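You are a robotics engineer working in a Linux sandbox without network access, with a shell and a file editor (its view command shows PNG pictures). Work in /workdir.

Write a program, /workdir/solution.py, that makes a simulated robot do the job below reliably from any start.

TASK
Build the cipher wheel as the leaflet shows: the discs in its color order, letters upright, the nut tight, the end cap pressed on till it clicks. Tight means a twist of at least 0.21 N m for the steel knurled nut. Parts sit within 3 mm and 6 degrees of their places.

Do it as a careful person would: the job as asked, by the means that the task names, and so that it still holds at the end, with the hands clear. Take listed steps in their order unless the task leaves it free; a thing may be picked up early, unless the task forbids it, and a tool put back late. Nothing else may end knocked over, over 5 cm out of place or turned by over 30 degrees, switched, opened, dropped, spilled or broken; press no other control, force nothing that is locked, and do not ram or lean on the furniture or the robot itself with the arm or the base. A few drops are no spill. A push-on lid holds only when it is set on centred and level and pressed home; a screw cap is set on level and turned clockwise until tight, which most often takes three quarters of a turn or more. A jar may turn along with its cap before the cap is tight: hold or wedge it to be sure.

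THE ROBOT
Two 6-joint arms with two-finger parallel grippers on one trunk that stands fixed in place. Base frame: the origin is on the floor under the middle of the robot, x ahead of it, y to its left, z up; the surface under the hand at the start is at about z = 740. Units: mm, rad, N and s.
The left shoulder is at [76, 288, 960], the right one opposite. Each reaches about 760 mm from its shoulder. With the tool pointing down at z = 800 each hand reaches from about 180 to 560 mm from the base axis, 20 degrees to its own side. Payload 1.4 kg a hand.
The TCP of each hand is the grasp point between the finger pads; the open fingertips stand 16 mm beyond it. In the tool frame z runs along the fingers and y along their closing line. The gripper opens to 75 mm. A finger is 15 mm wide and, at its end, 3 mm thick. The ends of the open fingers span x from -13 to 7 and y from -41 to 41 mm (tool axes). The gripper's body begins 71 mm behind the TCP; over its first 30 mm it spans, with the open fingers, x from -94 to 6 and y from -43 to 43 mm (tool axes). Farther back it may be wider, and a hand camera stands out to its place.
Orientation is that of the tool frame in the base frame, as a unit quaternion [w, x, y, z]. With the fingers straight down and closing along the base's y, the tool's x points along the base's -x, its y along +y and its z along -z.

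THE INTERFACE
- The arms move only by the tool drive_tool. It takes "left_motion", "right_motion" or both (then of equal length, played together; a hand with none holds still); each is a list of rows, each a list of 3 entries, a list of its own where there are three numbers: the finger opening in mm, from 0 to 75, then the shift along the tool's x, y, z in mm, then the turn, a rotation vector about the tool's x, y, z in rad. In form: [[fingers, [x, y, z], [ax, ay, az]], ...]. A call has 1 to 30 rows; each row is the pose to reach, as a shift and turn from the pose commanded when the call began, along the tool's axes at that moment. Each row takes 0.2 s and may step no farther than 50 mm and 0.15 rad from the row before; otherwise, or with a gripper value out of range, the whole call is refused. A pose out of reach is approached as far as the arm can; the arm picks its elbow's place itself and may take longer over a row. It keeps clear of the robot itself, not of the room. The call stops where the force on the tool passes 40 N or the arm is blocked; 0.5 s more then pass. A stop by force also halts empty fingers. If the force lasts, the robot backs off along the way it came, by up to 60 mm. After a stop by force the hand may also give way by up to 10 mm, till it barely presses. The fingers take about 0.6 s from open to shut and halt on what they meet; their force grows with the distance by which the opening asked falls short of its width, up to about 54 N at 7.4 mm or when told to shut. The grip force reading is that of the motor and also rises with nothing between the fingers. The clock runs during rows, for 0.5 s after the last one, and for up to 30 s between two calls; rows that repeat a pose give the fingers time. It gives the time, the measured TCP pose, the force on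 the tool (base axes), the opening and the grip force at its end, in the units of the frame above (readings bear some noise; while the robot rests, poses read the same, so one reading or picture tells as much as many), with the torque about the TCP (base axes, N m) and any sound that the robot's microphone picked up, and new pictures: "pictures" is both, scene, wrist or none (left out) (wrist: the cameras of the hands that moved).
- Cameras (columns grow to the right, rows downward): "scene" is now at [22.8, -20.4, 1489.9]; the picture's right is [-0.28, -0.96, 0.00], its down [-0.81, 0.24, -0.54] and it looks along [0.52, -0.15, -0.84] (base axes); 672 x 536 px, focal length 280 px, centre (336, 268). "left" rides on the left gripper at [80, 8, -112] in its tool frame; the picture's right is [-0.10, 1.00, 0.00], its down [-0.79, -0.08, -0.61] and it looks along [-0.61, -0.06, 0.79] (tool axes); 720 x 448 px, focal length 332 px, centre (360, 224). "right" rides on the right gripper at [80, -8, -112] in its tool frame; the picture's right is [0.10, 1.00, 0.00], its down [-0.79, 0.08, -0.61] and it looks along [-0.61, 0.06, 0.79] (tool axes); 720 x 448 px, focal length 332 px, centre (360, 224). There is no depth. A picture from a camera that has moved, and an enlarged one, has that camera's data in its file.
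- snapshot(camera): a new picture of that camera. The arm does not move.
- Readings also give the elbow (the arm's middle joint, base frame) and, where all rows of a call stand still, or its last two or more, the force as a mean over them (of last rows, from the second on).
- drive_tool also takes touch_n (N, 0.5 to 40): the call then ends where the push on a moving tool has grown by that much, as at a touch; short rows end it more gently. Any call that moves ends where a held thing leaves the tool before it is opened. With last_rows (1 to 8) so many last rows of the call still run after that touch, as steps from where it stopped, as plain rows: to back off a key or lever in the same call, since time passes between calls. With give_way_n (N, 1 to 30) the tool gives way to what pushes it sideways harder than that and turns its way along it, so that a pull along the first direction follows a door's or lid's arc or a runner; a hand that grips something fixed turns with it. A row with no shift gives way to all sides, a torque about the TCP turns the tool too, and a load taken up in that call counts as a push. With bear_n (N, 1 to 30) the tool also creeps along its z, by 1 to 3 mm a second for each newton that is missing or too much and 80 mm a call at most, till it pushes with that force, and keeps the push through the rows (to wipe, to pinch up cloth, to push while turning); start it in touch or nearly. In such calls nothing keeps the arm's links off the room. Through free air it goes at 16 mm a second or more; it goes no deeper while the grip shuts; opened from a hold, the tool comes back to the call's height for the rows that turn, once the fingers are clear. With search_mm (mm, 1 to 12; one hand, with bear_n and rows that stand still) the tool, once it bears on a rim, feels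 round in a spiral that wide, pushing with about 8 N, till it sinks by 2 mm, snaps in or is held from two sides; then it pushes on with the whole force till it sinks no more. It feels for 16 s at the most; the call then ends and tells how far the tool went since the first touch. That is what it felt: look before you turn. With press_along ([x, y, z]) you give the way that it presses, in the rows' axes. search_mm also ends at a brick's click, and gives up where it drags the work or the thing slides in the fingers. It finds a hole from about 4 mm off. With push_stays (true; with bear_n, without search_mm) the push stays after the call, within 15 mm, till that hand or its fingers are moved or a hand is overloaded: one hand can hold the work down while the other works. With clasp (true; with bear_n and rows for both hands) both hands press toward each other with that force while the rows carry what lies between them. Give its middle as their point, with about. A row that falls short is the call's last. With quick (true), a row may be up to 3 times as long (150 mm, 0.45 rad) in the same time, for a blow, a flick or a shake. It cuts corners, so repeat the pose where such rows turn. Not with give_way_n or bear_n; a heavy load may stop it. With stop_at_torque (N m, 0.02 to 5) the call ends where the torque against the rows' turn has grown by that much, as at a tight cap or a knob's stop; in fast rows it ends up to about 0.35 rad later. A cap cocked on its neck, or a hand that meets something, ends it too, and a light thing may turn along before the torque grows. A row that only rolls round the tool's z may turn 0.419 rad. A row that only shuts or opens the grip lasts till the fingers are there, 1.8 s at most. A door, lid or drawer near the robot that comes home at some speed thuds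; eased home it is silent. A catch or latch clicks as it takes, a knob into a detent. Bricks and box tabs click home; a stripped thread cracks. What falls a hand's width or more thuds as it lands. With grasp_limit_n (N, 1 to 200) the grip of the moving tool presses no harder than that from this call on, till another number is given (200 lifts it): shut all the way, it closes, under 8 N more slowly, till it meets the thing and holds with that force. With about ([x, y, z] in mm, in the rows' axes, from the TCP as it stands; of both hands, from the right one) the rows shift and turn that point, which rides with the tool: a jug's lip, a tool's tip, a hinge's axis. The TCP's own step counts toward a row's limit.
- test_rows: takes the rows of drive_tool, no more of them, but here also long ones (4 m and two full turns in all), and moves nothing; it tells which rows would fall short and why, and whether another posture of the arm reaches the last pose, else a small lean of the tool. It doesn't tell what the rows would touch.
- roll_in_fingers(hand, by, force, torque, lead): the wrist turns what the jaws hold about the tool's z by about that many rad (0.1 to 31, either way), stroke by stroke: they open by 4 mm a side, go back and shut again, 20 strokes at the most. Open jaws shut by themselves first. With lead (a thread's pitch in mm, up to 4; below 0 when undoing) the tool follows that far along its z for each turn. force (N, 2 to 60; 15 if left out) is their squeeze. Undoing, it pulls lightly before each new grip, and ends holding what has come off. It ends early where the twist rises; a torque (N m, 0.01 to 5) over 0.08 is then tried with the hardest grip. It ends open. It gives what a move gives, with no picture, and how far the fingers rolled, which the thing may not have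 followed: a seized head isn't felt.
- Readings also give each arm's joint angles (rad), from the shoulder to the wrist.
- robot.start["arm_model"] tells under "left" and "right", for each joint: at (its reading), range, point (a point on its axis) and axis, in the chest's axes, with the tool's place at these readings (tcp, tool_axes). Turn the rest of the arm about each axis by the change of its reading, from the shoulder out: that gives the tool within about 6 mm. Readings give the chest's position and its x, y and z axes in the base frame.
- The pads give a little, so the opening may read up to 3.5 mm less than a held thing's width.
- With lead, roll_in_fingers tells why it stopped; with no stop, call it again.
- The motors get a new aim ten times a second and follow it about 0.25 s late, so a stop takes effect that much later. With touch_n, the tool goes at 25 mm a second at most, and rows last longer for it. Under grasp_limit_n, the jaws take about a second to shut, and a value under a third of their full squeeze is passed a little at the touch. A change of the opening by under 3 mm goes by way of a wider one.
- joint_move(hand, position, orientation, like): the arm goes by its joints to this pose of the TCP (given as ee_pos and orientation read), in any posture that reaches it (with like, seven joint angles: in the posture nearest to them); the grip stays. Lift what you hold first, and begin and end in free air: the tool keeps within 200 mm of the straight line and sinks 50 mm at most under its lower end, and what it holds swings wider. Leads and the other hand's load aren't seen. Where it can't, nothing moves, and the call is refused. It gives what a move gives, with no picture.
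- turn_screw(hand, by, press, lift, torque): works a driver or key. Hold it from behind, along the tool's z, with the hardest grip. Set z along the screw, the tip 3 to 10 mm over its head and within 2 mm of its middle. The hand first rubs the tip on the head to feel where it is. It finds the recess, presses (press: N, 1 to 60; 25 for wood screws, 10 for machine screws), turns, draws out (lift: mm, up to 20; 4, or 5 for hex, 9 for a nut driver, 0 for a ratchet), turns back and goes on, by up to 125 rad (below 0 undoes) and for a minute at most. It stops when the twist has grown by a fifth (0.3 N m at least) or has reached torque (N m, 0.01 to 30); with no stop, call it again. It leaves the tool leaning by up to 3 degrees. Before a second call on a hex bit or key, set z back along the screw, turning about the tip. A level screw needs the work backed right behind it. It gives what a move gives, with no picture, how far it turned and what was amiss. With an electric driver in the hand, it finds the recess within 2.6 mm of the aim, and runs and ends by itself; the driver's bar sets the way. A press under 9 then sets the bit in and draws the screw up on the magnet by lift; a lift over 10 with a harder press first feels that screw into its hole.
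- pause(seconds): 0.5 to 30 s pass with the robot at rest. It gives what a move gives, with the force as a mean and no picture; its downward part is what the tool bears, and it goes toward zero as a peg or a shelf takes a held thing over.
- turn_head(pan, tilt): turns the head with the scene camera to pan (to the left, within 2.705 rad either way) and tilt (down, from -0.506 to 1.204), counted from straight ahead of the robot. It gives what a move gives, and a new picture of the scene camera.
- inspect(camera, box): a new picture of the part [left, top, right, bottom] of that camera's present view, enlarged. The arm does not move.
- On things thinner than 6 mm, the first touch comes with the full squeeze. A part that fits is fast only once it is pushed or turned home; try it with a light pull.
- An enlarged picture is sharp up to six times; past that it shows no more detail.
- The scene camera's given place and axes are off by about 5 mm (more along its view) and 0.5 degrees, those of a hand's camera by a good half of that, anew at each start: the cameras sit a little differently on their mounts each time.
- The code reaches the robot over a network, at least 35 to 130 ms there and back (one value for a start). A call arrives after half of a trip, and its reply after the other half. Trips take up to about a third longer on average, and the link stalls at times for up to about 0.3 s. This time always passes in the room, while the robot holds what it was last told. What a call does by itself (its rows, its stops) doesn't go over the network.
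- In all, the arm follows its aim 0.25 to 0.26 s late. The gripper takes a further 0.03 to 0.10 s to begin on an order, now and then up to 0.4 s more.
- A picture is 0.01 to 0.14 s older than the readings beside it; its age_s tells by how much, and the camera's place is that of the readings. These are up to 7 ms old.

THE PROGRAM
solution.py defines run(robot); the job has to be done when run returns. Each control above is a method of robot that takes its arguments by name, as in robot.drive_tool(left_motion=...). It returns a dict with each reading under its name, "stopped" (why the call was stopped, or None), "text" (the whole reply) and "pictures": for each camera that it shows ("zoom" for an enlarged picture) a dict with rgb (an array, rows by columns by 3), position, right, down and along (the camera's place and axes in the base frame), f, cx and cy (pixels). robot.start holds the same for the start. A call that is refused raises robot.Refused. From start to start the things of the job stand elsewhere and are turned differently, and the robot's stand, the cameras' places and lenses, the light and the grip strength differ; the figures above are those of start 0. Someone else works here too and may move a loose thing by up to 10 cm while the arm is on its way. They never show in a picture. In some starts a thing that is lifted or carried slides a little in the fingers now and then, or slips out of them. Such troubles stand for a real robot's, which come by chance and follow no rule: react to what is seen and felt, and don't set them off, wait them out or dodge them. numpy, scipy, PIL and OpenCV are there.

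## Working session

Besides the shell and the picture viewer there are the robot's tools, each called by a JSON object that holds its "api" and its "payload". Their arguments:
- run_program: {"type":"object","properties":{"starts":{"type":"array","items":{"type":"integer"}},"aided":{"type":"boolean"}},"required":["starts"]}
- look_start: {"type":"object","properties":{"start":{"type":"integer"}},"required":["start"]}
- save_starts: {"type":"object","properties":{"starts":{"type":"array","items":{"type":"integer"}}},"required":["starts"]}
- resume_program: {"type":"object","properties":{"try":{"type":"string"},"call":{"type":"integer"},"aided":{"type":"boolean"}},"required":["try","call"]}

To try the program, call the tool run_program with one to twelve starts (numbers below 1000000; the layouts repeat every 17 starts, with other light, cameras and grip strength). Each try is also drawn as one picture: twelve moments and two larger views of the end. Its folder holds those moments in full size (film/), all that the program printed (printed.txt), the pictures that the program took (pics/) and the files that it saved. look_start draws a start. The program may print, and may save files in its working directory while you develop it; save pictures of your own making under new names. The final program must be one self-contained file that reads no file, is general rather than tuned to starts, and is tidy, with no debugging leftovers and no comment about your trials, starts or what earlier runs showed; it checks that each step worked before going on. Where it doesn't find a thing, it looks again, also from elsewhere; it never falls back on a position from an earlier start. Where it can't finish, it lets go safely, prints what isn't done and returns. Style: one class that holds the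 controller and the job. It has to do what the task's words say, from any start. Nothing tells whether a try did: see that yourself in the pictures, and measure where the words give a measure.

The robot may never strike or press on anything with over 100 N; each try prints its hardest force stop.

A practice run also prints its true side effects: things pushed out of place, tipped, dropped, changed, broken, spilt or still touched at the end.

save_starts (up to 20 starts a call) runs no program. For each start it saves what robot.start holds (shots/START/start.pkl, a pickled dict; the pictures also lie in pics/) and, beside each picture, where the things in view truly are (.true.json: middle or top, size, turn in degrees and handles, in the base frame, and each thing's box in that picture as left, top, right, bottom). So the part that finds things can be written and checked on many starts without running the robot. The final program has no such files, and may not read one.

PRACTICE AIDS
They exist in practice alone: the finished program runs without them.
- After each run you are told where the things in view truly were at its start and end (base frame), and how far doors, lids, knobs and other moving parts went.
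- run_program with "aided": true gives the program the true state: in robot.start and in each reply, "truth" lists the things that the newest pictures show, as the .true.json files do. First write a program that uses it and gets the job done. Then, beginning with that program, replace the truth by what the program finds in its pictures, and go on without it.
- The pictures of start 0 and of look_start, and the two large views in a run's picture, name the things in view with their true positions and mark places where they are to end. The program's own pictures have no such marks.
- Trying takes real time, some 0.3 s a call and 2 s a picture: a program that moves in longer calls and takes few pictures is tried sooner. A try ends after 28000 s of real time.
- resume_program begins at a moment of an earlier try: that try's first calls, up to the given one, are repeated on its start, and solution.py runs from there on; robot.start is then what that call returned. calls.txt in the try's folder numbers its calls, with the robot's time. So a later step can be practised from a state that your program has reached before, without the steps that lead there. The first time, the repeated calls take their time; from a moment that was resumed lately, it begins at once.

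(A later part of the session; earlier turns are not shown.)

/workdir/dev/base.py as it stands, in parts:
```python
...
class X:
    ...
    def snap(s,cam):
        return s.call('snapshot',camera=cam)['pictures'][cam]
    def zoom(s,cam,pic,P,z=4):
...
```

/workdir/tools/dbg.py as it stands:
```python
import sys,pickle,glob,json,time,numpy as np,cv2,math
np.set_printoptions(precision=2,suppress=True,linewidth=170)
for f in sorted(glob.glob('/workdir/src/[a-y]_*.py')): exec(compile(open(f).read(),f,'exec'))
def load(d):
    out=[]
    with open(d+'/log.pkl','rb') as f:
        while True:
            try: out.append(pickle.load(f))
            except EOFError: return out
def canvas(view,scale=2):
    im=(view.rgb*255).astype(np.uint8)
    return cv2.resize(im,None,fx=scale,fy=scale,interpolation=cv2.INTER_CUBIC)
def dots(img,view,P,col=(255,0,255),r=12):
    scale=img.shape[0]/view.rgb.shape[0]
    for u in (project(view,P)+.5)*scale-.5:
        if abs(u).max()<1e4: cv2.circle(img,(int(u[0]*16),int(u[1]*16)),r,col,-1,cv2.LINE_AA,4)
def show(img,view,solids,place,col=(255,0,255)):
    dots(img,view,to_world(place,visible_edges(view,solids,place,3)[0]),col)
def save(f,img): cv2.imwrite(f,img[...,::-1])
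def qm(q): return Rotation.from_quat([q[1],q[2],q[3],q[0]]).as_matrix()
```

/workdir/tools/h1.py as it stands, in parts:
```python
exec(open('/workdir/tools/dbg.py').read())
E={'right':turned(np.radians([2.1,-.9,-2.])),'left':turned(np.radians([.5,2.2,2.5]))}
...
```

```bash
cd /workdir && cat runs/011_start5/log.txt | cut -c1-260 | head -80; cat runs/012_start5/log.txt | cut -c1-260 | head -60
```

```text
===== bridge
1 go left t 200.3 p [271.5  38.1 905. ] err [-0.18  0.07  0.  ] rot [0.13 0.07 0.21] F [-1.0, 1.8, -1.0] M [0.0, 0.02, 0.02] gap 44.9 0.1 stop None
2 go left t 201.5 p [272.3  37.4 786.1] err [ 0.62 -0.63  0.1 ] rot [-0.02 -0.1   0.31] F [-0.9, 0.1, 1.3] M [-0.01, 0.0, -0.02] gap 44.9 0.1 stop None
3 go left t 203.8 p [271.9  37.9 759. ] err [ 0.22 -0.13 13.  ] rot [ 0.06 -0.02  0.22] F [1.0, -1.4, 1.3] M [0.03, 0.09, 0.02] gap 44.9 0.0 stop stopped in row 8 (left hand): the force on the tool changed by as much as was asked; the commanded pose now lies o
    >> ["stopped in row 8 (left hand): the force on the tool changed by as much as was asked; the commanded pose now lies on the row's line, as far along as the tool got"]
4 go left t 204.8 p [271.3  38.3 760.3] err [-0.6  0.4 -1.2] rot [ 0.07  0.09 -0.01] F [0.0, 0.0, -0.7] M [0.01, 0.01, 0.04] gap 44.9 0.1 stop None
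5 go left t 206.8 p [271.7  38.6 760.7] err [-0.2  0.7 -0.8] rot [ 0.07  0.09 -0.01] F [0.7, -0.7, 1.2] M [0.02, -0.01, 0.0] gap 23.0 58.8 stop None
6 go left t 208.2 p [271.4  39.  913.5] err [-0.28  0.97 -1.5 ] rot [ 0.24  0.09 -0.16] F [0.7, 0.5, -1.0] M [0.0, -0.01, 0.02] gap 23.0 59.3 stop None
7 go left t 209.9 p [383.6  21.8 918.5] err [-1.3   0.62 -0.36] rot [ 0.18 -0.07 -0.17] F [-2.1, 1.3, -1.0] M [0.01, 0.0, 0.01] gap 23.0 59.7 stop None
   TRUTH maple bridge [378.0, 24.0, 903.0] 55.0 0 [898.0, 908.0]
9 go left t 210.8 p [393.8  20.9 909.3] err [-1.1   0.32  0.44] rot [ 0.18 -0.07 -0.17] F [-2.0, 0.7, -0.3] M [-0.01, 0.02, 0.0] gap 23.0 58.6 stop None
   TRUTH maple bridge [388.0, 22.0, 894.0] 55.0 0 [888.0, 899.0]
11 go left t 211.7 p [393.3  22.3 907.3] err [-1.6   0.32 -0.56] rot [ 0.34  0.14 -0.08] F [0.7, -1.4, -0.3] M [0.01, -0.02, 0.0] gap 23.0 59.3 stop None
12 go left t 212.5 p [393.3  22.4 907.2] err [-1.6   0.42 -0.66] rot [ 0.34  0.14 -0.08] F [1.3, -1.2, -1.1] M [0.01, 0.01, -0.02] gap 23.0 58.8 stop None
   TRUTH maple bridge [387.0, 24.0, 891.0] 55.0 0 [886.0, 896.0]
14 go left t 213.4 p [395.6  21.3 909.8] err [-0.3  -0.08 -0.06] rot [ 0.18 -0.07 -0.17] F [-1.6, 0.9, -0.4] M [0.02, -0.02, 0.0] gap 23.0 59.5 stop None
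   TRUTH maple bridge [389.0, 23.0, 894.0] 55.0 0 [889.0, 899.0]
16 go left t 214.3 p [394.2  22.5 908.1] err [-0.7   0.72 -0.76] rot [ 0.29 -0.02 -0.07] F [1.2, -1.1, -0.1] M [0.03, 0.0, 0.03] gap 23.0 59.1 stop None
17 go left t 216.1 p [394.8  21.5 879.6] err [-0.1  -0.28  0.74] rot [ 0.18 -0.07 -0.17] F [-0.5, 0.1, -0.4] M [-0.01, -0.03, 0.0] gap 23.0 58.8 stop None
   TRUTH maple bridge [389.0, 23.0, 864.0] 55.0 0 [859.0, 869.0]
18 go left t 218.4 p [394.1  22.2 864.1] err [-0.8   0.42  7.24] rot [ 0.13  0.03 -0.17] F [-1.7, 1.6, 0.3] M [0.02, 0.02, 0.0] gap 23.0 59.0 stop stopped in row 8 (left hand): the force on the tool changed by as much as was asked; the commanded pose now lies 
    >> ["stopped in row 8 (left hand): the force on the tool changed by as much as was asked; the commanded pose now lies on the row's line, as far along as the tool got"]
   TRUTH maple bridge [388.0, 24.0, 848.0] 55.0 0 [843.0, 853.0]
19 go left t 220.1 p [394.6  22.4 863.7] err [ 0.5  0.2 -0.4] rot [0.01 0.01 0.1 ] F [-1.0, 0.3, 0.8] M [0.0, 0.02, 0.04] gap 40.0 0.1 stop None
   TRUTH maple bridge [388.0, 24.0, 848.0] 55.0 0 [843.0, 853.0]
20 go left t 221.1 p [394.6  21.9 921.7] err [ 0.5 -0.3 -2.4] rot [ 0.1   0.05 -0.01] F [-0.6, 0.1, -0.7] M [0.02, 0.01, 0.01] gap 40.0 0.0 stop None
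===== nut
21 go left t 224.9 p [296.8 195.  922.8] err [ 0.8 -1.5 -2.2] rot [-0.29  0.14 -0.26] F [1.1, -0.8, 0.3] M [0.03, 0.03, -0.01] gap 40.0 0.1 stop None
22 go left t 226.1 p [321.7 305.2 902.7] err [-0.3  0.7 -2.3] rot [ 0.05  0.14 -0.02] F [-1.3, 0.9, 0.2] M [0.04, 0.02, 0.02] gap 50.0 0.2 stop None
23 go left t 227.3 p [323.1 304.6 783.7] err [ 1.1  0.1 -2.3] rot [ 0.04 -0.09 -0.25] F [0.5, 0.3, 0.6] M [0.03, -0.01, -0.02] gap 50.0 0.0 stop None
24 go left t 229.4 p [322.7 305.3 756.1] err [ 0.7  0.8 10.1] rot [ 0.16  0.25 -0.02] F [1.3, -0.7, 0.9] M [0.06, 0.01, 0.02] gap 50.0 0.0 stop stopped in row 8 (left hand): the force on the tool changed by as much as was asked; the commanded pose now lies on 
    >> ["stopped in row 8 (left hand): the force on the tool changed by as much as was asked; the commanded pose now lies on the row's line, as far along as the tool got"]
25 go left t 230.2 p [322.4 304.9 758.9] err [-0.3 -0.4 -1.2] rot [-0.   -0.11 -0.11] F [-0.3, 0.3, 0.3] M [-0.02, -0.03, -0.03] gap 50.0 0.0 stop None
26 go left t 231.8 p [322.8 303.8 759.3] err [ 0.1 -1.5 -0.8] rot [-0.35 -0.22 -0.12] F [0.6, -0.7, 0.0] M [0.03, 0.0, -0.01] gap 28.3 59.2 stop None
27 go left t 233.2 p [320.4 303.4 913.7] err [-1.6 -1.1 -1.3] rot [-0.34 -0.11 -0.12] F [0.7, -0.2, -1.1] M [-0.01, -0.03, 0.02] gap 28.3 59.2 stop None
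28 go left t 235.4 p [383.4  18.4 912.1] err [-0.6 -1.5  2.1] rot [-0.71 -0.4   0.28] F [-1.9, 2.2, -2.0] M [-0.01, -0.02, 0.03] gap 28.3 59.0 stop None
   TRUTH steel knurled nut [385.0, 20.0, 898.0] 95.0 3 [890.0, 906.0]
30 go left t 236.3 p [385.8  22.3 907.3] err [-1.2 -1.   2.3] rot [-0.52 -0.22  0.29] F [-0.4, 0.7, -0.8] M [0.0, 0.0, 0.01] gap 28.3 59.4 stop None
   TRUTH steel knurled nut [386.0, 24.0, 893.0] 95.0 3 [885.0, 901.0]
32 go left t 237.2 p [388.1  21.6 907.1] err [-0.9 -1.1  2.1] rot [-0.67 -0.29  0.39] F [-2.3, 1.7, -1.4] M [0.0, 0.01, 0.02] gap 28.3 58.7 stop None
   TRUTH steel knurled nut [389.0, 23.0, 893.0] 95.0 3 [885.0, 901.0]
34 go left t 238.1 p [386.7  22.  906. ] err [-1.3 -1.1  1. ] rot [-0.48 -0.12  0.29] F [0.8, -0.9, -0.9] M [0.0, -0.01, 0.01] gap 28.3 59.3 stop None
35 go left t 240.5 p [386.6  20.7 881.1] err [-1.4 -2.4 16.1] rot [-0.76  0.11  0.17] F [-3.0, 0.9, -1.0] M [-0.09, -0.16, -0.02] gap 28.3 59.3 stop stopped in row 9 (left hand): the force on the tool changed by as much as was asked; the commanded pose now lie
    >> ["stopped in row 9 (left hand): the force on the tool changed by as much as was asked; the commanded pose now lies on the row's line, as far along as the tool got"]
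   TRUTH steel knurled nut [388.0, 23.0, 867.0] 95.0 0 [860.0, 874.0]
36 roll_in_fingers left t 269.3 p [388.3  18.6 883.2] err [ 1.7 -2.1  2.1] rot [ 0.35 -1.37 -0.85] F [-0.1, 0.6, -0.1] M [-0.03, 0.03, 0.0] gap 44.8 0.0 stop None
    >> ['fingers rolled: 6.301', 'strokes: 4']
   TRUTH steel knurled nut [388.0, 23.0, 866.0] 95.0 0 [859.0, 873.0]
   TRUTH green iron foot [388.0, 23.0, 810.0] -125.0 0 [740.0, 881.0]
   TRUTH maple bridge [388.0, 23.0, 848.0] 55.0 0 [843.0, 853.0]
38 roll_in_fingers left t 301.0 p [387.5  18.1 885.3] err [ 0.9 -2.6  4.2] rot [ 0.2  -1.44 -1.11] F [-1.0, -0.6, 0.6] M [-0.03, 0.0, 0.03] gap 44.8 0.1 stop None
    >> ['fingers rolled: 6.301', 'strokes: 4']
   TRUTH steel knurled nut [388.0, 24.0, 865.0] 95.0 0 [858.0, 872.0]
   TRUTH green iron foot [388.0, 24.0, 810.0] -125.0 0 [740.0, 881.0]
   TRUTH maple bridge [388.0, 23.0, 848.0] 55.0 0 [843.0, 853.0]
40 roll_in_fingers left t 331.5 p [388.3  18.7 886.6] err [ 1.7 -2.   5.5] rot [ 0.38 -1.63 -1.46] F [-0.4, 1.2, -0.3] M [0.03, 0.02, 0.0] gap 44.4 0.0 stop None
    >> ['fingers rolled: 6.301', 'strokes: 4']
   TRUTH steel knurled nut [388.0, 24.0, 864.0] 95.0 0 [857.0, 871.0]
   TRUTH green iron foot [388.0, 24.0, 810.0] -125.0 0 [740.0, 881.0]
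   TRUTH maple bridge [388.0, 23.0, 848.0] 55.0 0 [843.0, 853.0]
1 go left t 405.0 p [388.   21.8 875. ] err [ 0.5 -1.   0.1] rot [ 0.   -0.   -0.09] F [1.1, -1.0, -0.2] M [0.0, -0.05, 0.0] gap 44.3 0.1 stop None
2 roll_in_fingers left t 470.3 p [387.6  19.8 875.3] err [ 0.1 -3.   0.4] rot [-3.65  2.65 97.94] F [-0.1, -0.3, -0.5] M [0.01, 0.03, 0.01] gap 44.9 0.1 stop None
    >> ['fingers rolled: 13.998', 'strokes: 6']
   TRUTH steel knurled nut [388.0, 23.0, 861.0] 44.0 0 [854.0, 868.0]
   TRUTH green iron foot [388.0, 23.0, 810.0] -125.0 0 [740.0, 881.0]
   TRUTH maple bridge [388.0, 23.0, 848.0] 55.0 0 [843.0, 853.0]
02, -0.13, 0.04]
right_moment: [-0.01, 0.01, 0.01]
right_finger_gap: 24.0
right_finger_force: 0.1
right_joint angles: [0.007, -0.223, 0.0, 2.023, 1.337, 1.574, 0.009]
right_elbow: [21.4, -299.0, 1215.2]
chest position: [0.1, 0.1, 960.0]
chest axes: [[1.0, 0.0, 0.0], [0.0, 1.0, 0.0], [0.0, 0.0, 1.0]]
head pan, tilt: [0.099, 1.1]
stops so far: 1, the hardest at 40 N
fingers rolled: 13.998
strokes: 6 {'stopped': None, 't': 470.3, 'head pan, tilt': [0.099, 1.1], 'stops so far': '1, the hardest at 40 N', 'fingers rolled': 13.998, 'strokes': 6, 'pictures': {}}
4 roll_in_fingers left t 526.8 p [388.7  21.3 878.9] err [1.1 1.5 3.6] rot [ 0.05 -0.12 12.53] F [0.2, -1.0, -0.1] M [0.0, 0.0, -0.03] gap 67.1 0.1 stop the twist at the wrist rose to the torque asked for
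    >> ['fingers rolled: 6.824', 'strokes: 6', 'stopped: the twist at the wrist rose to the torque asked for']
   TRUTH steel knurled nut [388.0, 24.0, 860.0] 86.0 0 [853.0, 867.0]
   TRUTH green iron foot [388.0, 24.0, 810.0] -125.0 0 [740.0, 881.0]
   TRUTH maple bridge [388.0, 23.0, 848.0] 55.0 0 [843.0, 853.0]
ger_gap: 24.0
right_finger_force: 0.0
right_joint angles: [0.007, -0.223, 0.0, 2.023, 1.337, 1.574, 0.009]
right_elbow: [21.4, -299.0, 1215.2]
chest position: [0.1, 0.1, 960.0]
chest axes: [[1.0, 0.0, 0.0], [0.0, 1.0, 0.0], [0.0, 0.0, 1.0]]
head pan, tilt: [0.099, 1.1]
stops so far: 1, the hardest at 40 N
fingers rolled: 6.824
strokes: 6
stopped: the twist at the wrist rose to the torque asked for {'stopped': 'the twist at the wrist rose to the torque asked for', 't': 526.8, 'head pan, tilt': [0.099, 1.1], 'stops so far': '1, the hardest at 40 N', 'fingers rolled': 6.824, 'strokes': 6, 'pictur
== own twist
6 go left t 528.7 p [388.6  21.  878.8] err [-0.1 -0.3 -0.1] rot [0. 0. 0.] F [-1.1, -1.0, -1.3] M [-0.19, -0.18, 0.03] gap 27.8 59.3 stop None
7 go left t 529.9 p [388.7  21.1 878.8] err [ 0.  -0.2 -0.1] rot [0.05 0.25 1.25] F [-1.9, 0.9, -0.2] M [-0.21, -0.21, 0.18] gap 27.8 59.5 stop None
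   TRUTH steel knurled nut [388.0, 24.0, 860.0] 85.0 0 [853.0, 867.0]
   TRUTH green iron foot [388.0, 24.0, 811.0] -125.0 0 [740.0, 881.0]
8 go left t 531.1 p [389.   21.  878.7] err [ 0.3 -0.3 -0.2] rot [0.05 0.34 1.48] F [-2.6, 0.3, -0.3] M [-0.22, -0.24, 0.19] gap 27.8 58.8 stop None
   TRUTH steel knurled nut [388.0, 23.0, 860.0] 84.0 0 [853.0, 867.0]
   TRUTH green iron foot [388.0, 24.0, 811.0] -125.0 0 [740.0, 881.0]
9 go left t 532.3 p [388.6  20.8 878.7] err [-0.1 -0.5 -0.2] rot [0.2  0.36 1.79] F [-2.2, 0.3, -0.3] M [-0.11, -0.12, 0.23] gap 27.8 58.8 stop None
   TRUTH steel knurled nut [388.0, 24.0, 860.0] 83.0 0 [853.0, 867.0]
   TRUTH green iron foot [388.0, 24.0, 810.0] -125.0 0 [740.0, 881.0]
10 go left t 533.5 p [388.6  20.5 878.7] err [-0.1 -0.8 -0.2] rot [0.24 0.34 1.95] F [-0.6, 0.8, -0.5] M [-0.21, -0.11, 0.25] gap 27.8 58.9 stop None
   TRUTH steel knurled nut [388.0, 24.0, 860.0] 81.0 0 [853.0, 867.0]
   TRUTH green iron foot [388.0, 24.0, 810.0] -125.0 0 [740.0, 881.0]
11 go left t 534.7 p [388.4  20.9 878.4] err [-0.3 -0.4 -0.5] rot [0.1  0.51 2.32] F [-1.1, -0.6, -0.9] M [0.36, 0.21, 0.25] gap 27.8 59.2 stop None
   TRUTH steel knurled nut [387.0, 24.0, 860.0] 80.0 0 [853.0, 867.0]
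   TRUTH green iron foot [387.0, 24.0, 811.0] -126.0 0 [740.0, 881.0]
12 go left t 535.9 p [388.3  20.5 878.5] err [-0.4 -0.8 -0.4] rot [0.15 0.49 2.15] F [-1.3, 1.0, 0.0] M [-0.19, -0.06, 0.35] gap 27.8 59.0 stop None
   TRUTH steel knurled nut [387.0, 24.0, 860.0] 78.0 0 [853.0, 867.0]
   TRUTH green iron foot [387.0, 24.0, 810.0] -126.0 0 [740.0, 881.0]
13 go left t 537.6 p [388.9  21.  879. ] err [ 0.2 -0.3  0.1] rot [0.05 0.08 0.38] F [0.0, -0.5, 0.0] M [-0.02, 0.0, -0.03] gap 44.8 0.2 stop None
14 go left t 538.5 p [388.5  20.5 922.6] err [-0.2 -0.8 -1.3] rot [0.14 0.21 0.26] F [0.4, 1.5, -0.6] M [-0.02, 0.0, -0.02] gap 44.8 0.2 stop None
===== cap
15 go left t 540.1 p [294.6 194.6 924.5] err [-1.4 -1.9 -0.5] rot [0.04 0.14 0.09] F [-0.7, 0.1, -0.3] M [0.01, -0.02, 0.02] gap 44.8 0.0 stop None
16 go left t 541.1 p [351.9 232.4 905. ] err [-0.54 -1.1   0.  ] rot [0.24 0.38 0.29] F [-0.6, 0.0, 0.3] M [-0.02, 0.01, 0.03] gap 39.7 0.0 stop None
17 go left t 542.3 p [352.3 233.4 785.8] err [-0.14 -0.1  -0.2 ] rot [0.12 0.14 0.28] F [0.4, -1.2, 1.2] M [-0.01, 0.0, 0.04] gap 39.7 0.1 stop None
```

View /workdir/view/a.png

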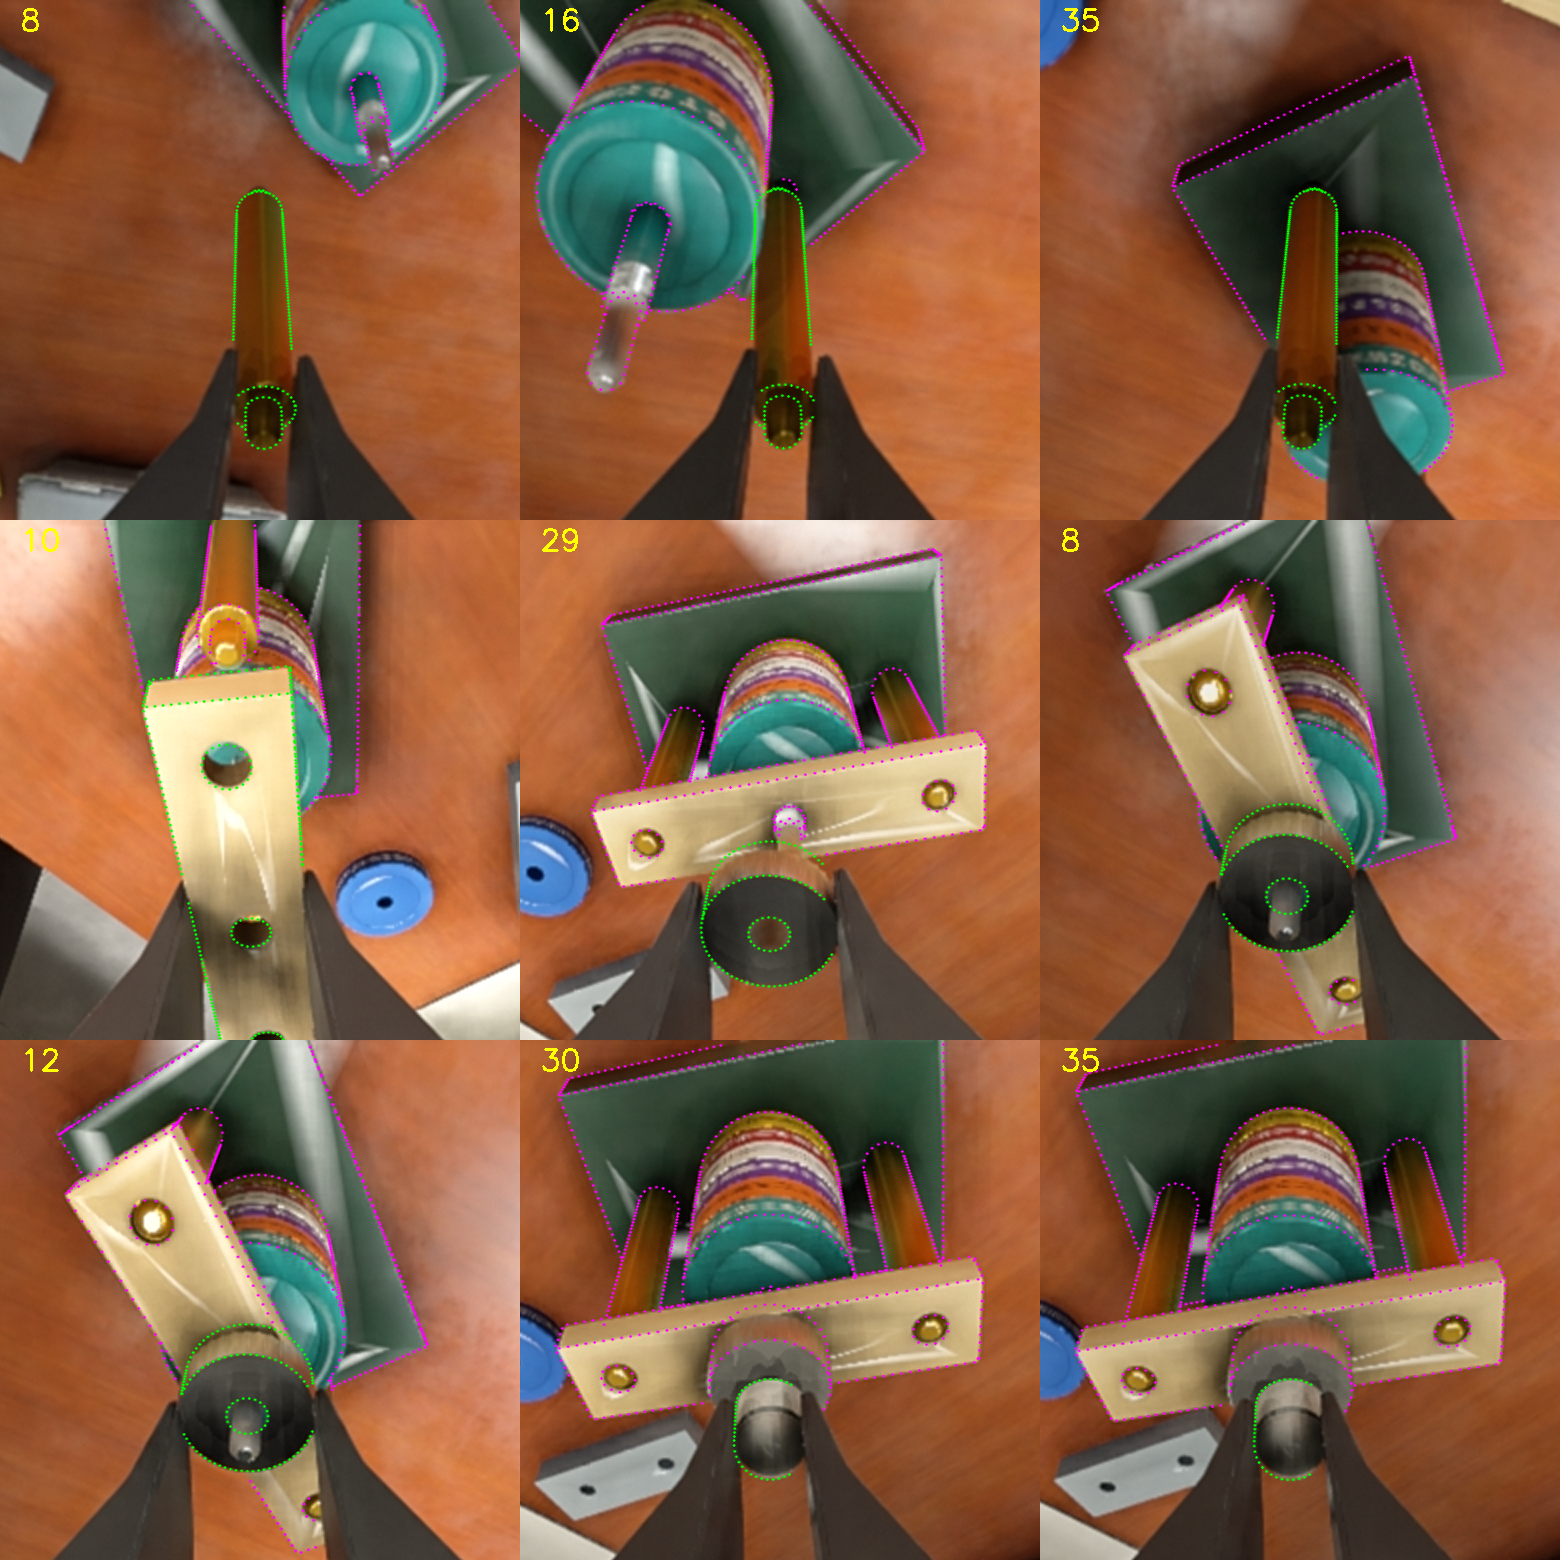

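```bash
cd /workdir && tail -n +61 runs/012_start5/log.txt | cut -c1-230; for d in runs/00[5-8]*; do echo $d; grep -n -i "foot" $d/log.txt | head -5; done; cat dev/e3.py; python3 - <<'E'
import json,glob
for i in range(17):
    seen={}
    for f in glob.glob(f'/workdir/shots/{i}/**/*.true.json',recursive=True):
        d=json.load(open(f))
        for t in (d if isinstance(d,list) else d.get('things',[])):
            if 'leaflet' in t['name']: seen=(t['centre'],t['yaw'])
    print(i,seen)
E
```

```text
18 go left t 544.5 p [351.8 232.4 758. ] err [-0.64 -1.1  12.  ] rot [0.25 0.38 0.18] F [0.4, -0.2, 0.1] M [-0.01, -0.03, -0.01] gap 39.7 0.2 stop stopped in row 8 (left hand): the force on the tool changed by as much as was asked
    >> ["stopped in row 8 (left hand): the force on the tool changed by as much as was asked; the commanded pose now lies on the row's line, as far along as the tool got"]
19 go left t 545.3 p [351.3 232.4 764.6] err [-0.5  0.  -1.4] rot [ 0.01  0.11 -0.11] F [-0.3, 1.2, -0.3] M [0.02, -0.05, 0.0] gap 39.7 0.1 stop None
20 go left t 546.9 p [351.9 232.5 765.6] err [ 0.1  0.1 -0.4] rot [-0.24 -0.35 -0.02] F [-1.1, 0.0, 1.2] M [0.02, 0.0, 0.0] gap 14.4 58.4 stop None
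21 go left t 548.4 p [350.5 234.8 913.7] err [-1.94  1.3  -1.3 ] rot [-0.03 -0.12  0.23] F [0.4, 0.2, -1.7] M [-0.02, -0.04, 0.02] gap 14.4 59.0 stop None
22 go left t 550.1 p [382.1  22.1 915.9] err [-1.9  2.2  0.9] rot [-0.18 -0.47  0.15] F [-2.7, 1.7, -0.7] M [-0.02, 0.0, 0.04] gap 14.4 59.0 stop None
   TRUTH white end cap [386.0, 22.0, 900.0] -11.0 1 [890.0, 910.0]
24 go left t 551.0 p [384.1  22.3 912.3] err [-1.9  1.   1.3] rot [-0.13 -0.36  0.15] F [-1.9, 1.1, -1.5] M [0.01, -0.01, 0.02] gap 14.4 59.5 stop None
   TRUTH white end cap [387.0, 22.0, 896.0] -11.0 1 [886.0, 906.0]
26 go left t 551.9 p [384.8  23.6 911.5] err [-2.2  0.9  0.5] rot [-0.13 -0.36  0.15] F [0.2, -0.5, 0.8] M [0.03, 0.0, -0.02] gap 14.4 58.9 stop None
   TRUTH white end cap [388.0, 23.0, 895.0] -11.0 1 [885.0, 905.0]
30 go left t 554.2 p [384.4  23.7 898.6] err [-2.6  1.  17.6] rot [-0.16 -0.11  0.13] F [-1.3, 1.2, -0.2] M [0.02, 0.03, 0.04] gap 14.4 59.6 stop stopped in row 7 (left hand): the force on the tool changed by as much as was asked;
    >> ["stopped in row 7 (left hand): the force on the tool changed by as much as was asked; the commanded pose now lies on the row's line, as far along as the tool got"]
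   TRUTH white end cap [388.0, 24.0, 882.0] -11.0 0 [872.0, 892.0]
31 go left t 555.6 p [384.1  23.7 897.4] err [-0.3  0.   2.8] rot [0. 0. 0.] F [0.4, -0.7, 8.4] M [-0.02, 0.02, 0.03] gap 14.4 59.2 stop None
   TRUTH white end cap [388.0, 24.0, 882.0] -11.0 0 [872.0, 892.0]
32 go left t 557.0 p [384.2  23.9 896. ] err [-0.2  0.2  5.4] rot [-0.04 -0.11  0.  ] F [-2.0, 1.1, 9.7] M [0.02, -0.01, 0.0] gap 14.4 58.9 stop None
    >> ['heard: snap']
   TRUTH white end cap [387.0, 24.0, 881.0] -11.0 0 [871.0, 891.0]
33 go left t 558.5 p [383.9  23.6 895.1] err [-0.5 -0.1  8.5] rot [-0.18 -0.17 -0.11] F [-0.8, -0.7, 17.8] M [0.04, 0.0, 0.05] gap 14.4 59.1 stop None
   TRUTH white end cap [387.0, 24.0, 881.0] -12.0 0 [871.0, 891.0]
34 go left t 559.9 p [384.2  24.3 894.5] err [-0.2  0.6 11.9] rot [-0.23 -0.28 -0.  ] F [-1.9, 0.0, 22.9] M [0.0, 0.03, 0.02] gap 14.4 59.0 stop None
   TRUTH white end cap [387.0, 24.0, 881.0] -12.0 0 [871.0, 891.0]
35 go left t 561.3 p [382.7  24.6 892.5] err [-1.7  0.9 13.9] rot [-0.18 -0.17 -0.11] F [-3.2, 2.2, 25.5] M [-0.04, 0.01, -0.01] gap 14.4 58.9 stop None
   TRUTH white end cap [387.0, 24.0, 881.0] -12.0 0 [871.0, 891.0]
36 go left t 562.9 p [385.2  23.2 880.8] err [ 0.8 -0.5  2.2] rot [-0.04 -0.11  0.  ] F [0.0, 0.2, 0.2] M [0.03, 0.0, -0.02] gap 39.5 0.1 stop None
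   TRUTH white end cap [387.0, 24.0, 881.0] -12.0 0 [871.0, 891.0]
37 go left t 563.9 p [385.1  23.8 932.9] err [ 0.7  0.1 -2.1] rot [-0.04 -0.11  0.  ] F [0.3, -0.3, -1.3] M [-0.04, 0.0, 0.04] gap 39.5 0.1 stop None
38 go left t 566.1 p [232.8 301.4 978.8] err [ 2.8  1.4 -1.2] rot [-0.11 -0.34 -0.46] F [1.2, 0.2, 0.9] M [-0.01, 0.01, 0.03] gap 39.5 0.0 stop None
runs/005_start5
runs/006_start5
15:{'name': 'green iron foot', 'centre': [388.0, 23.0, 810.0], 'size': [120.0, 80.0, 141.0], 'yaw': -125.0, 'tilt': 0, 'foot_top_z': [740.0, 881.0]}
17:{'name': 'green iron foot', 'centre': [388.0, 23.0, 810.0], 'size': [120.0, 80.0, 141.0], 'yaw': -125.0, 'tilt': 0, 'foot_top_z': [740.0, 881.0]}
20:{'name': 'green iron foot', 'centre': [388.0, 23.0, 810.0], 'size': [120.0, 80.0, 141.0], 'yaw': -125.0, 'tilt': 0, 'foot_top_z': [740.0, 881.0]}
runs/007_start5
6:{'name': 'green iron foot', 'centre': [380.0, 17.0, 831.0], 'size': [120.0, 80.0, 141.0], 'yaw': -125.0, 'tilt': 3, 'foot_top_z': [757.0, 905.0]}
8:{'name': 'green iron foot', 'centre': [407.0, -42.0, 832.0], 'size': [120.0, 80.0, 141.0], 'yaw': -125.0, 'tilt': 3, 'foot_top_z': [758.0, 906.0]}
11:{'name': 'green iron foot', 'centre': [404.0, -42.0, 810.0], 'size': [120.0, 80.0, 141.0], 'yaw': -126.0, 'tilt': 0, 'foot_top_z': [740.0, 881.0]}
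runs/008_start5
def run(robot):
    x=X(robot)
    L,R='left','right'
    F=x.at('green iron foot')
    x.go(L,[250,330,1000],ori(0))
    Rm=ori(D(45),D(20))
    x.go(R,[F[0]-5,F[1]-5,930],Rm,g=40)
    x.go(R,[F[0]-5,F[1]-5,850],Rm)
    pic=x.snap(R)
    x.go(R,g=0,hold=5,pictures='wrist')
    x.go(R,[F[0]-3,F[1]-3,885],step=5,hold=3,pictures='wrist')
    log(x.truth['green iron foot'])
    x.go(R,[F[0]-3+30,F[1]-3-60,885],step=10,hold=3,pictures='both')
    log(x.truth['green iron foot'])
    x.go(R,[F[0]-3+30,F[1]-3-60,852],step=5,hold=3)
    x.go(R,g=40,hold=3,pictures='wrist')
    log(x.truth['green iron foot'])
    x.go(R,[F[0]-3+30,F[1]-3-60,930])
    x.go(R,[230,-300,1000],ori(0))
    x.snap('scene')
0 {}
1 {}
2 {}
3 ([447.0, -432.0, 873.0], -95.0)
4 {}
5 {}
6 ([437.0, -477.0, 873.0], -90.0)
7 {}
8 {}
9 {}
10 {}
11 {}
12 {}
13 {}
14 {}
15 {}
16 {}
```

```bash
cd /workdir && ls runs/012_start5/pics | head -12; head -12 runs/012_start5/calls.txt; tail -5 runs/012_start5/calls.txt; ls runs/013_start17/pics; cat runs/013_start17/calls.txt; df -h /workdir | tail -1; du -sh runs; ls -la --time-style=full-iso runs/013_start*/printed.txt runs/013_start*/log.txt; python3 - <<'E'
exec(open('/workdir/tools/dbg.py').read())
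for n,tag,r,_ in load('runs/012_start5'):
    if 'snap' in r['text'].replace('snapshot',''): print(n,{k:v for k,v in r.items() if not k.startswith(('left','right','text','truth','chest','pic'))})
    if n==30: print(r['pictures']['left'].keys())
E
```

```text
238_left.json
238_left.png
242_left.json
242_left.png
245_left.json
245_left.png
247_left.json
247_left.png
248_left.json
248_left.png
249_left.json
249_left.png
1 1.5 s drive_tool
2 3.3 s drive_tool
3 4.8 s turn_head
4 8.0 s drive_tool
5 8.1 s snapshot
6 8.2 s inspect
7 10.4 s drive_tool
8 10.5 s snapshot
9 10.6 s inspect
10 12.8 s drive_tool
11 12.8 s snapshot
12 12.9 s inspect
235 562.9 s drive_tool
236 563.9 s drive_tool
237 566.1 s drive_tool
238 566.2 s snapshot
239 566.3 s inspect
000_left.json
000_left.png
000_right.json
000_right.png
000_scene.json
000_scene.png
006_scene.json
006_scene.png
007_zoom.json
007_zoom.png
008_zoom.json
008_zoom.png
009_scene.json
009_scene.png
010_zoom.json
010_zoom.png
1 1.3 s drive_tool
2 3.5 s drive_tool
3 4.8 s drive_tool
4 7.0 s drive_tool
5 8.2 s turn_head
6 8.3 s inspect
7 8.4 s inspect
8 10.1 s turn_head
9 10.2 s inspect
/dev/vda        252G  2.0G   80G   3% /
509M	runs
-rw-r--r-- 1 agent agent 599 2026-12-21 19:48:09.202817743 +0000 runs/013_start17/log.txt
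-rw-r--r-- 1 agent agent   0 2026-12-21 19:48:00.699263184 +0000 runs/013_start17/printed.txt
-rw-r--r-- 1 agent agent 754 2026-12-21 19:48:08.767115617 +0000 runs/013_start18/log.txt
-rw-r--r-- 1 agent agent   0 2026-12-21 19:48:00.110817430 +0000 runs/013_start18/printed.txt
-rw-r--r-- 1 agent agent 923 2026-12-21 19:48:31.686941470 +0000 runs/013_start19/log.txt
-rw-r--r-- 1 agent agent   0 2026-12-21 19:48:26.886818353 +0000 runs/013_start19/printed.txt
-rw-r--r-- 1 agent agent 761 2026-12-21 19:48:31.394580449 +0000 runs/013_start20/log.txt
-rw-r--r-- 1 agent agent   0 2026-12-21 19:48:26.178818328 +0000 runs/013_start20/printed.txt
-rw-r--r-- 1 agent agent 761 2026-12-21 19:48:08.904550481 +0000 runs/013_start21/log.txt
-rw-r--r-- 1 agent agent   0 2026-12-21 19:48:00.523217781 +0000 runs/013_start21/printed.txt
-rw-r--r-- 1 agent agent 927 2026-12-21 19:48:08.064935034 +0000 runs/013_start23/log.txt
-rw-r--r-- 1 agent agent   0 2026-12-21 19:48:00.418915632 +0000 runs/013_start23/printed.txt
dict_keys(['position', 'right', 'down', 'along', 'f', 'cx', 'cy', 'age_s', 'rgb'])
32 {'stopped': None, 't': 557.0, 'head pan, tilt': [0.099, 1.1], 'heard': 'snap', 'stops so far': '1, the hardest at 40 N'}
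```

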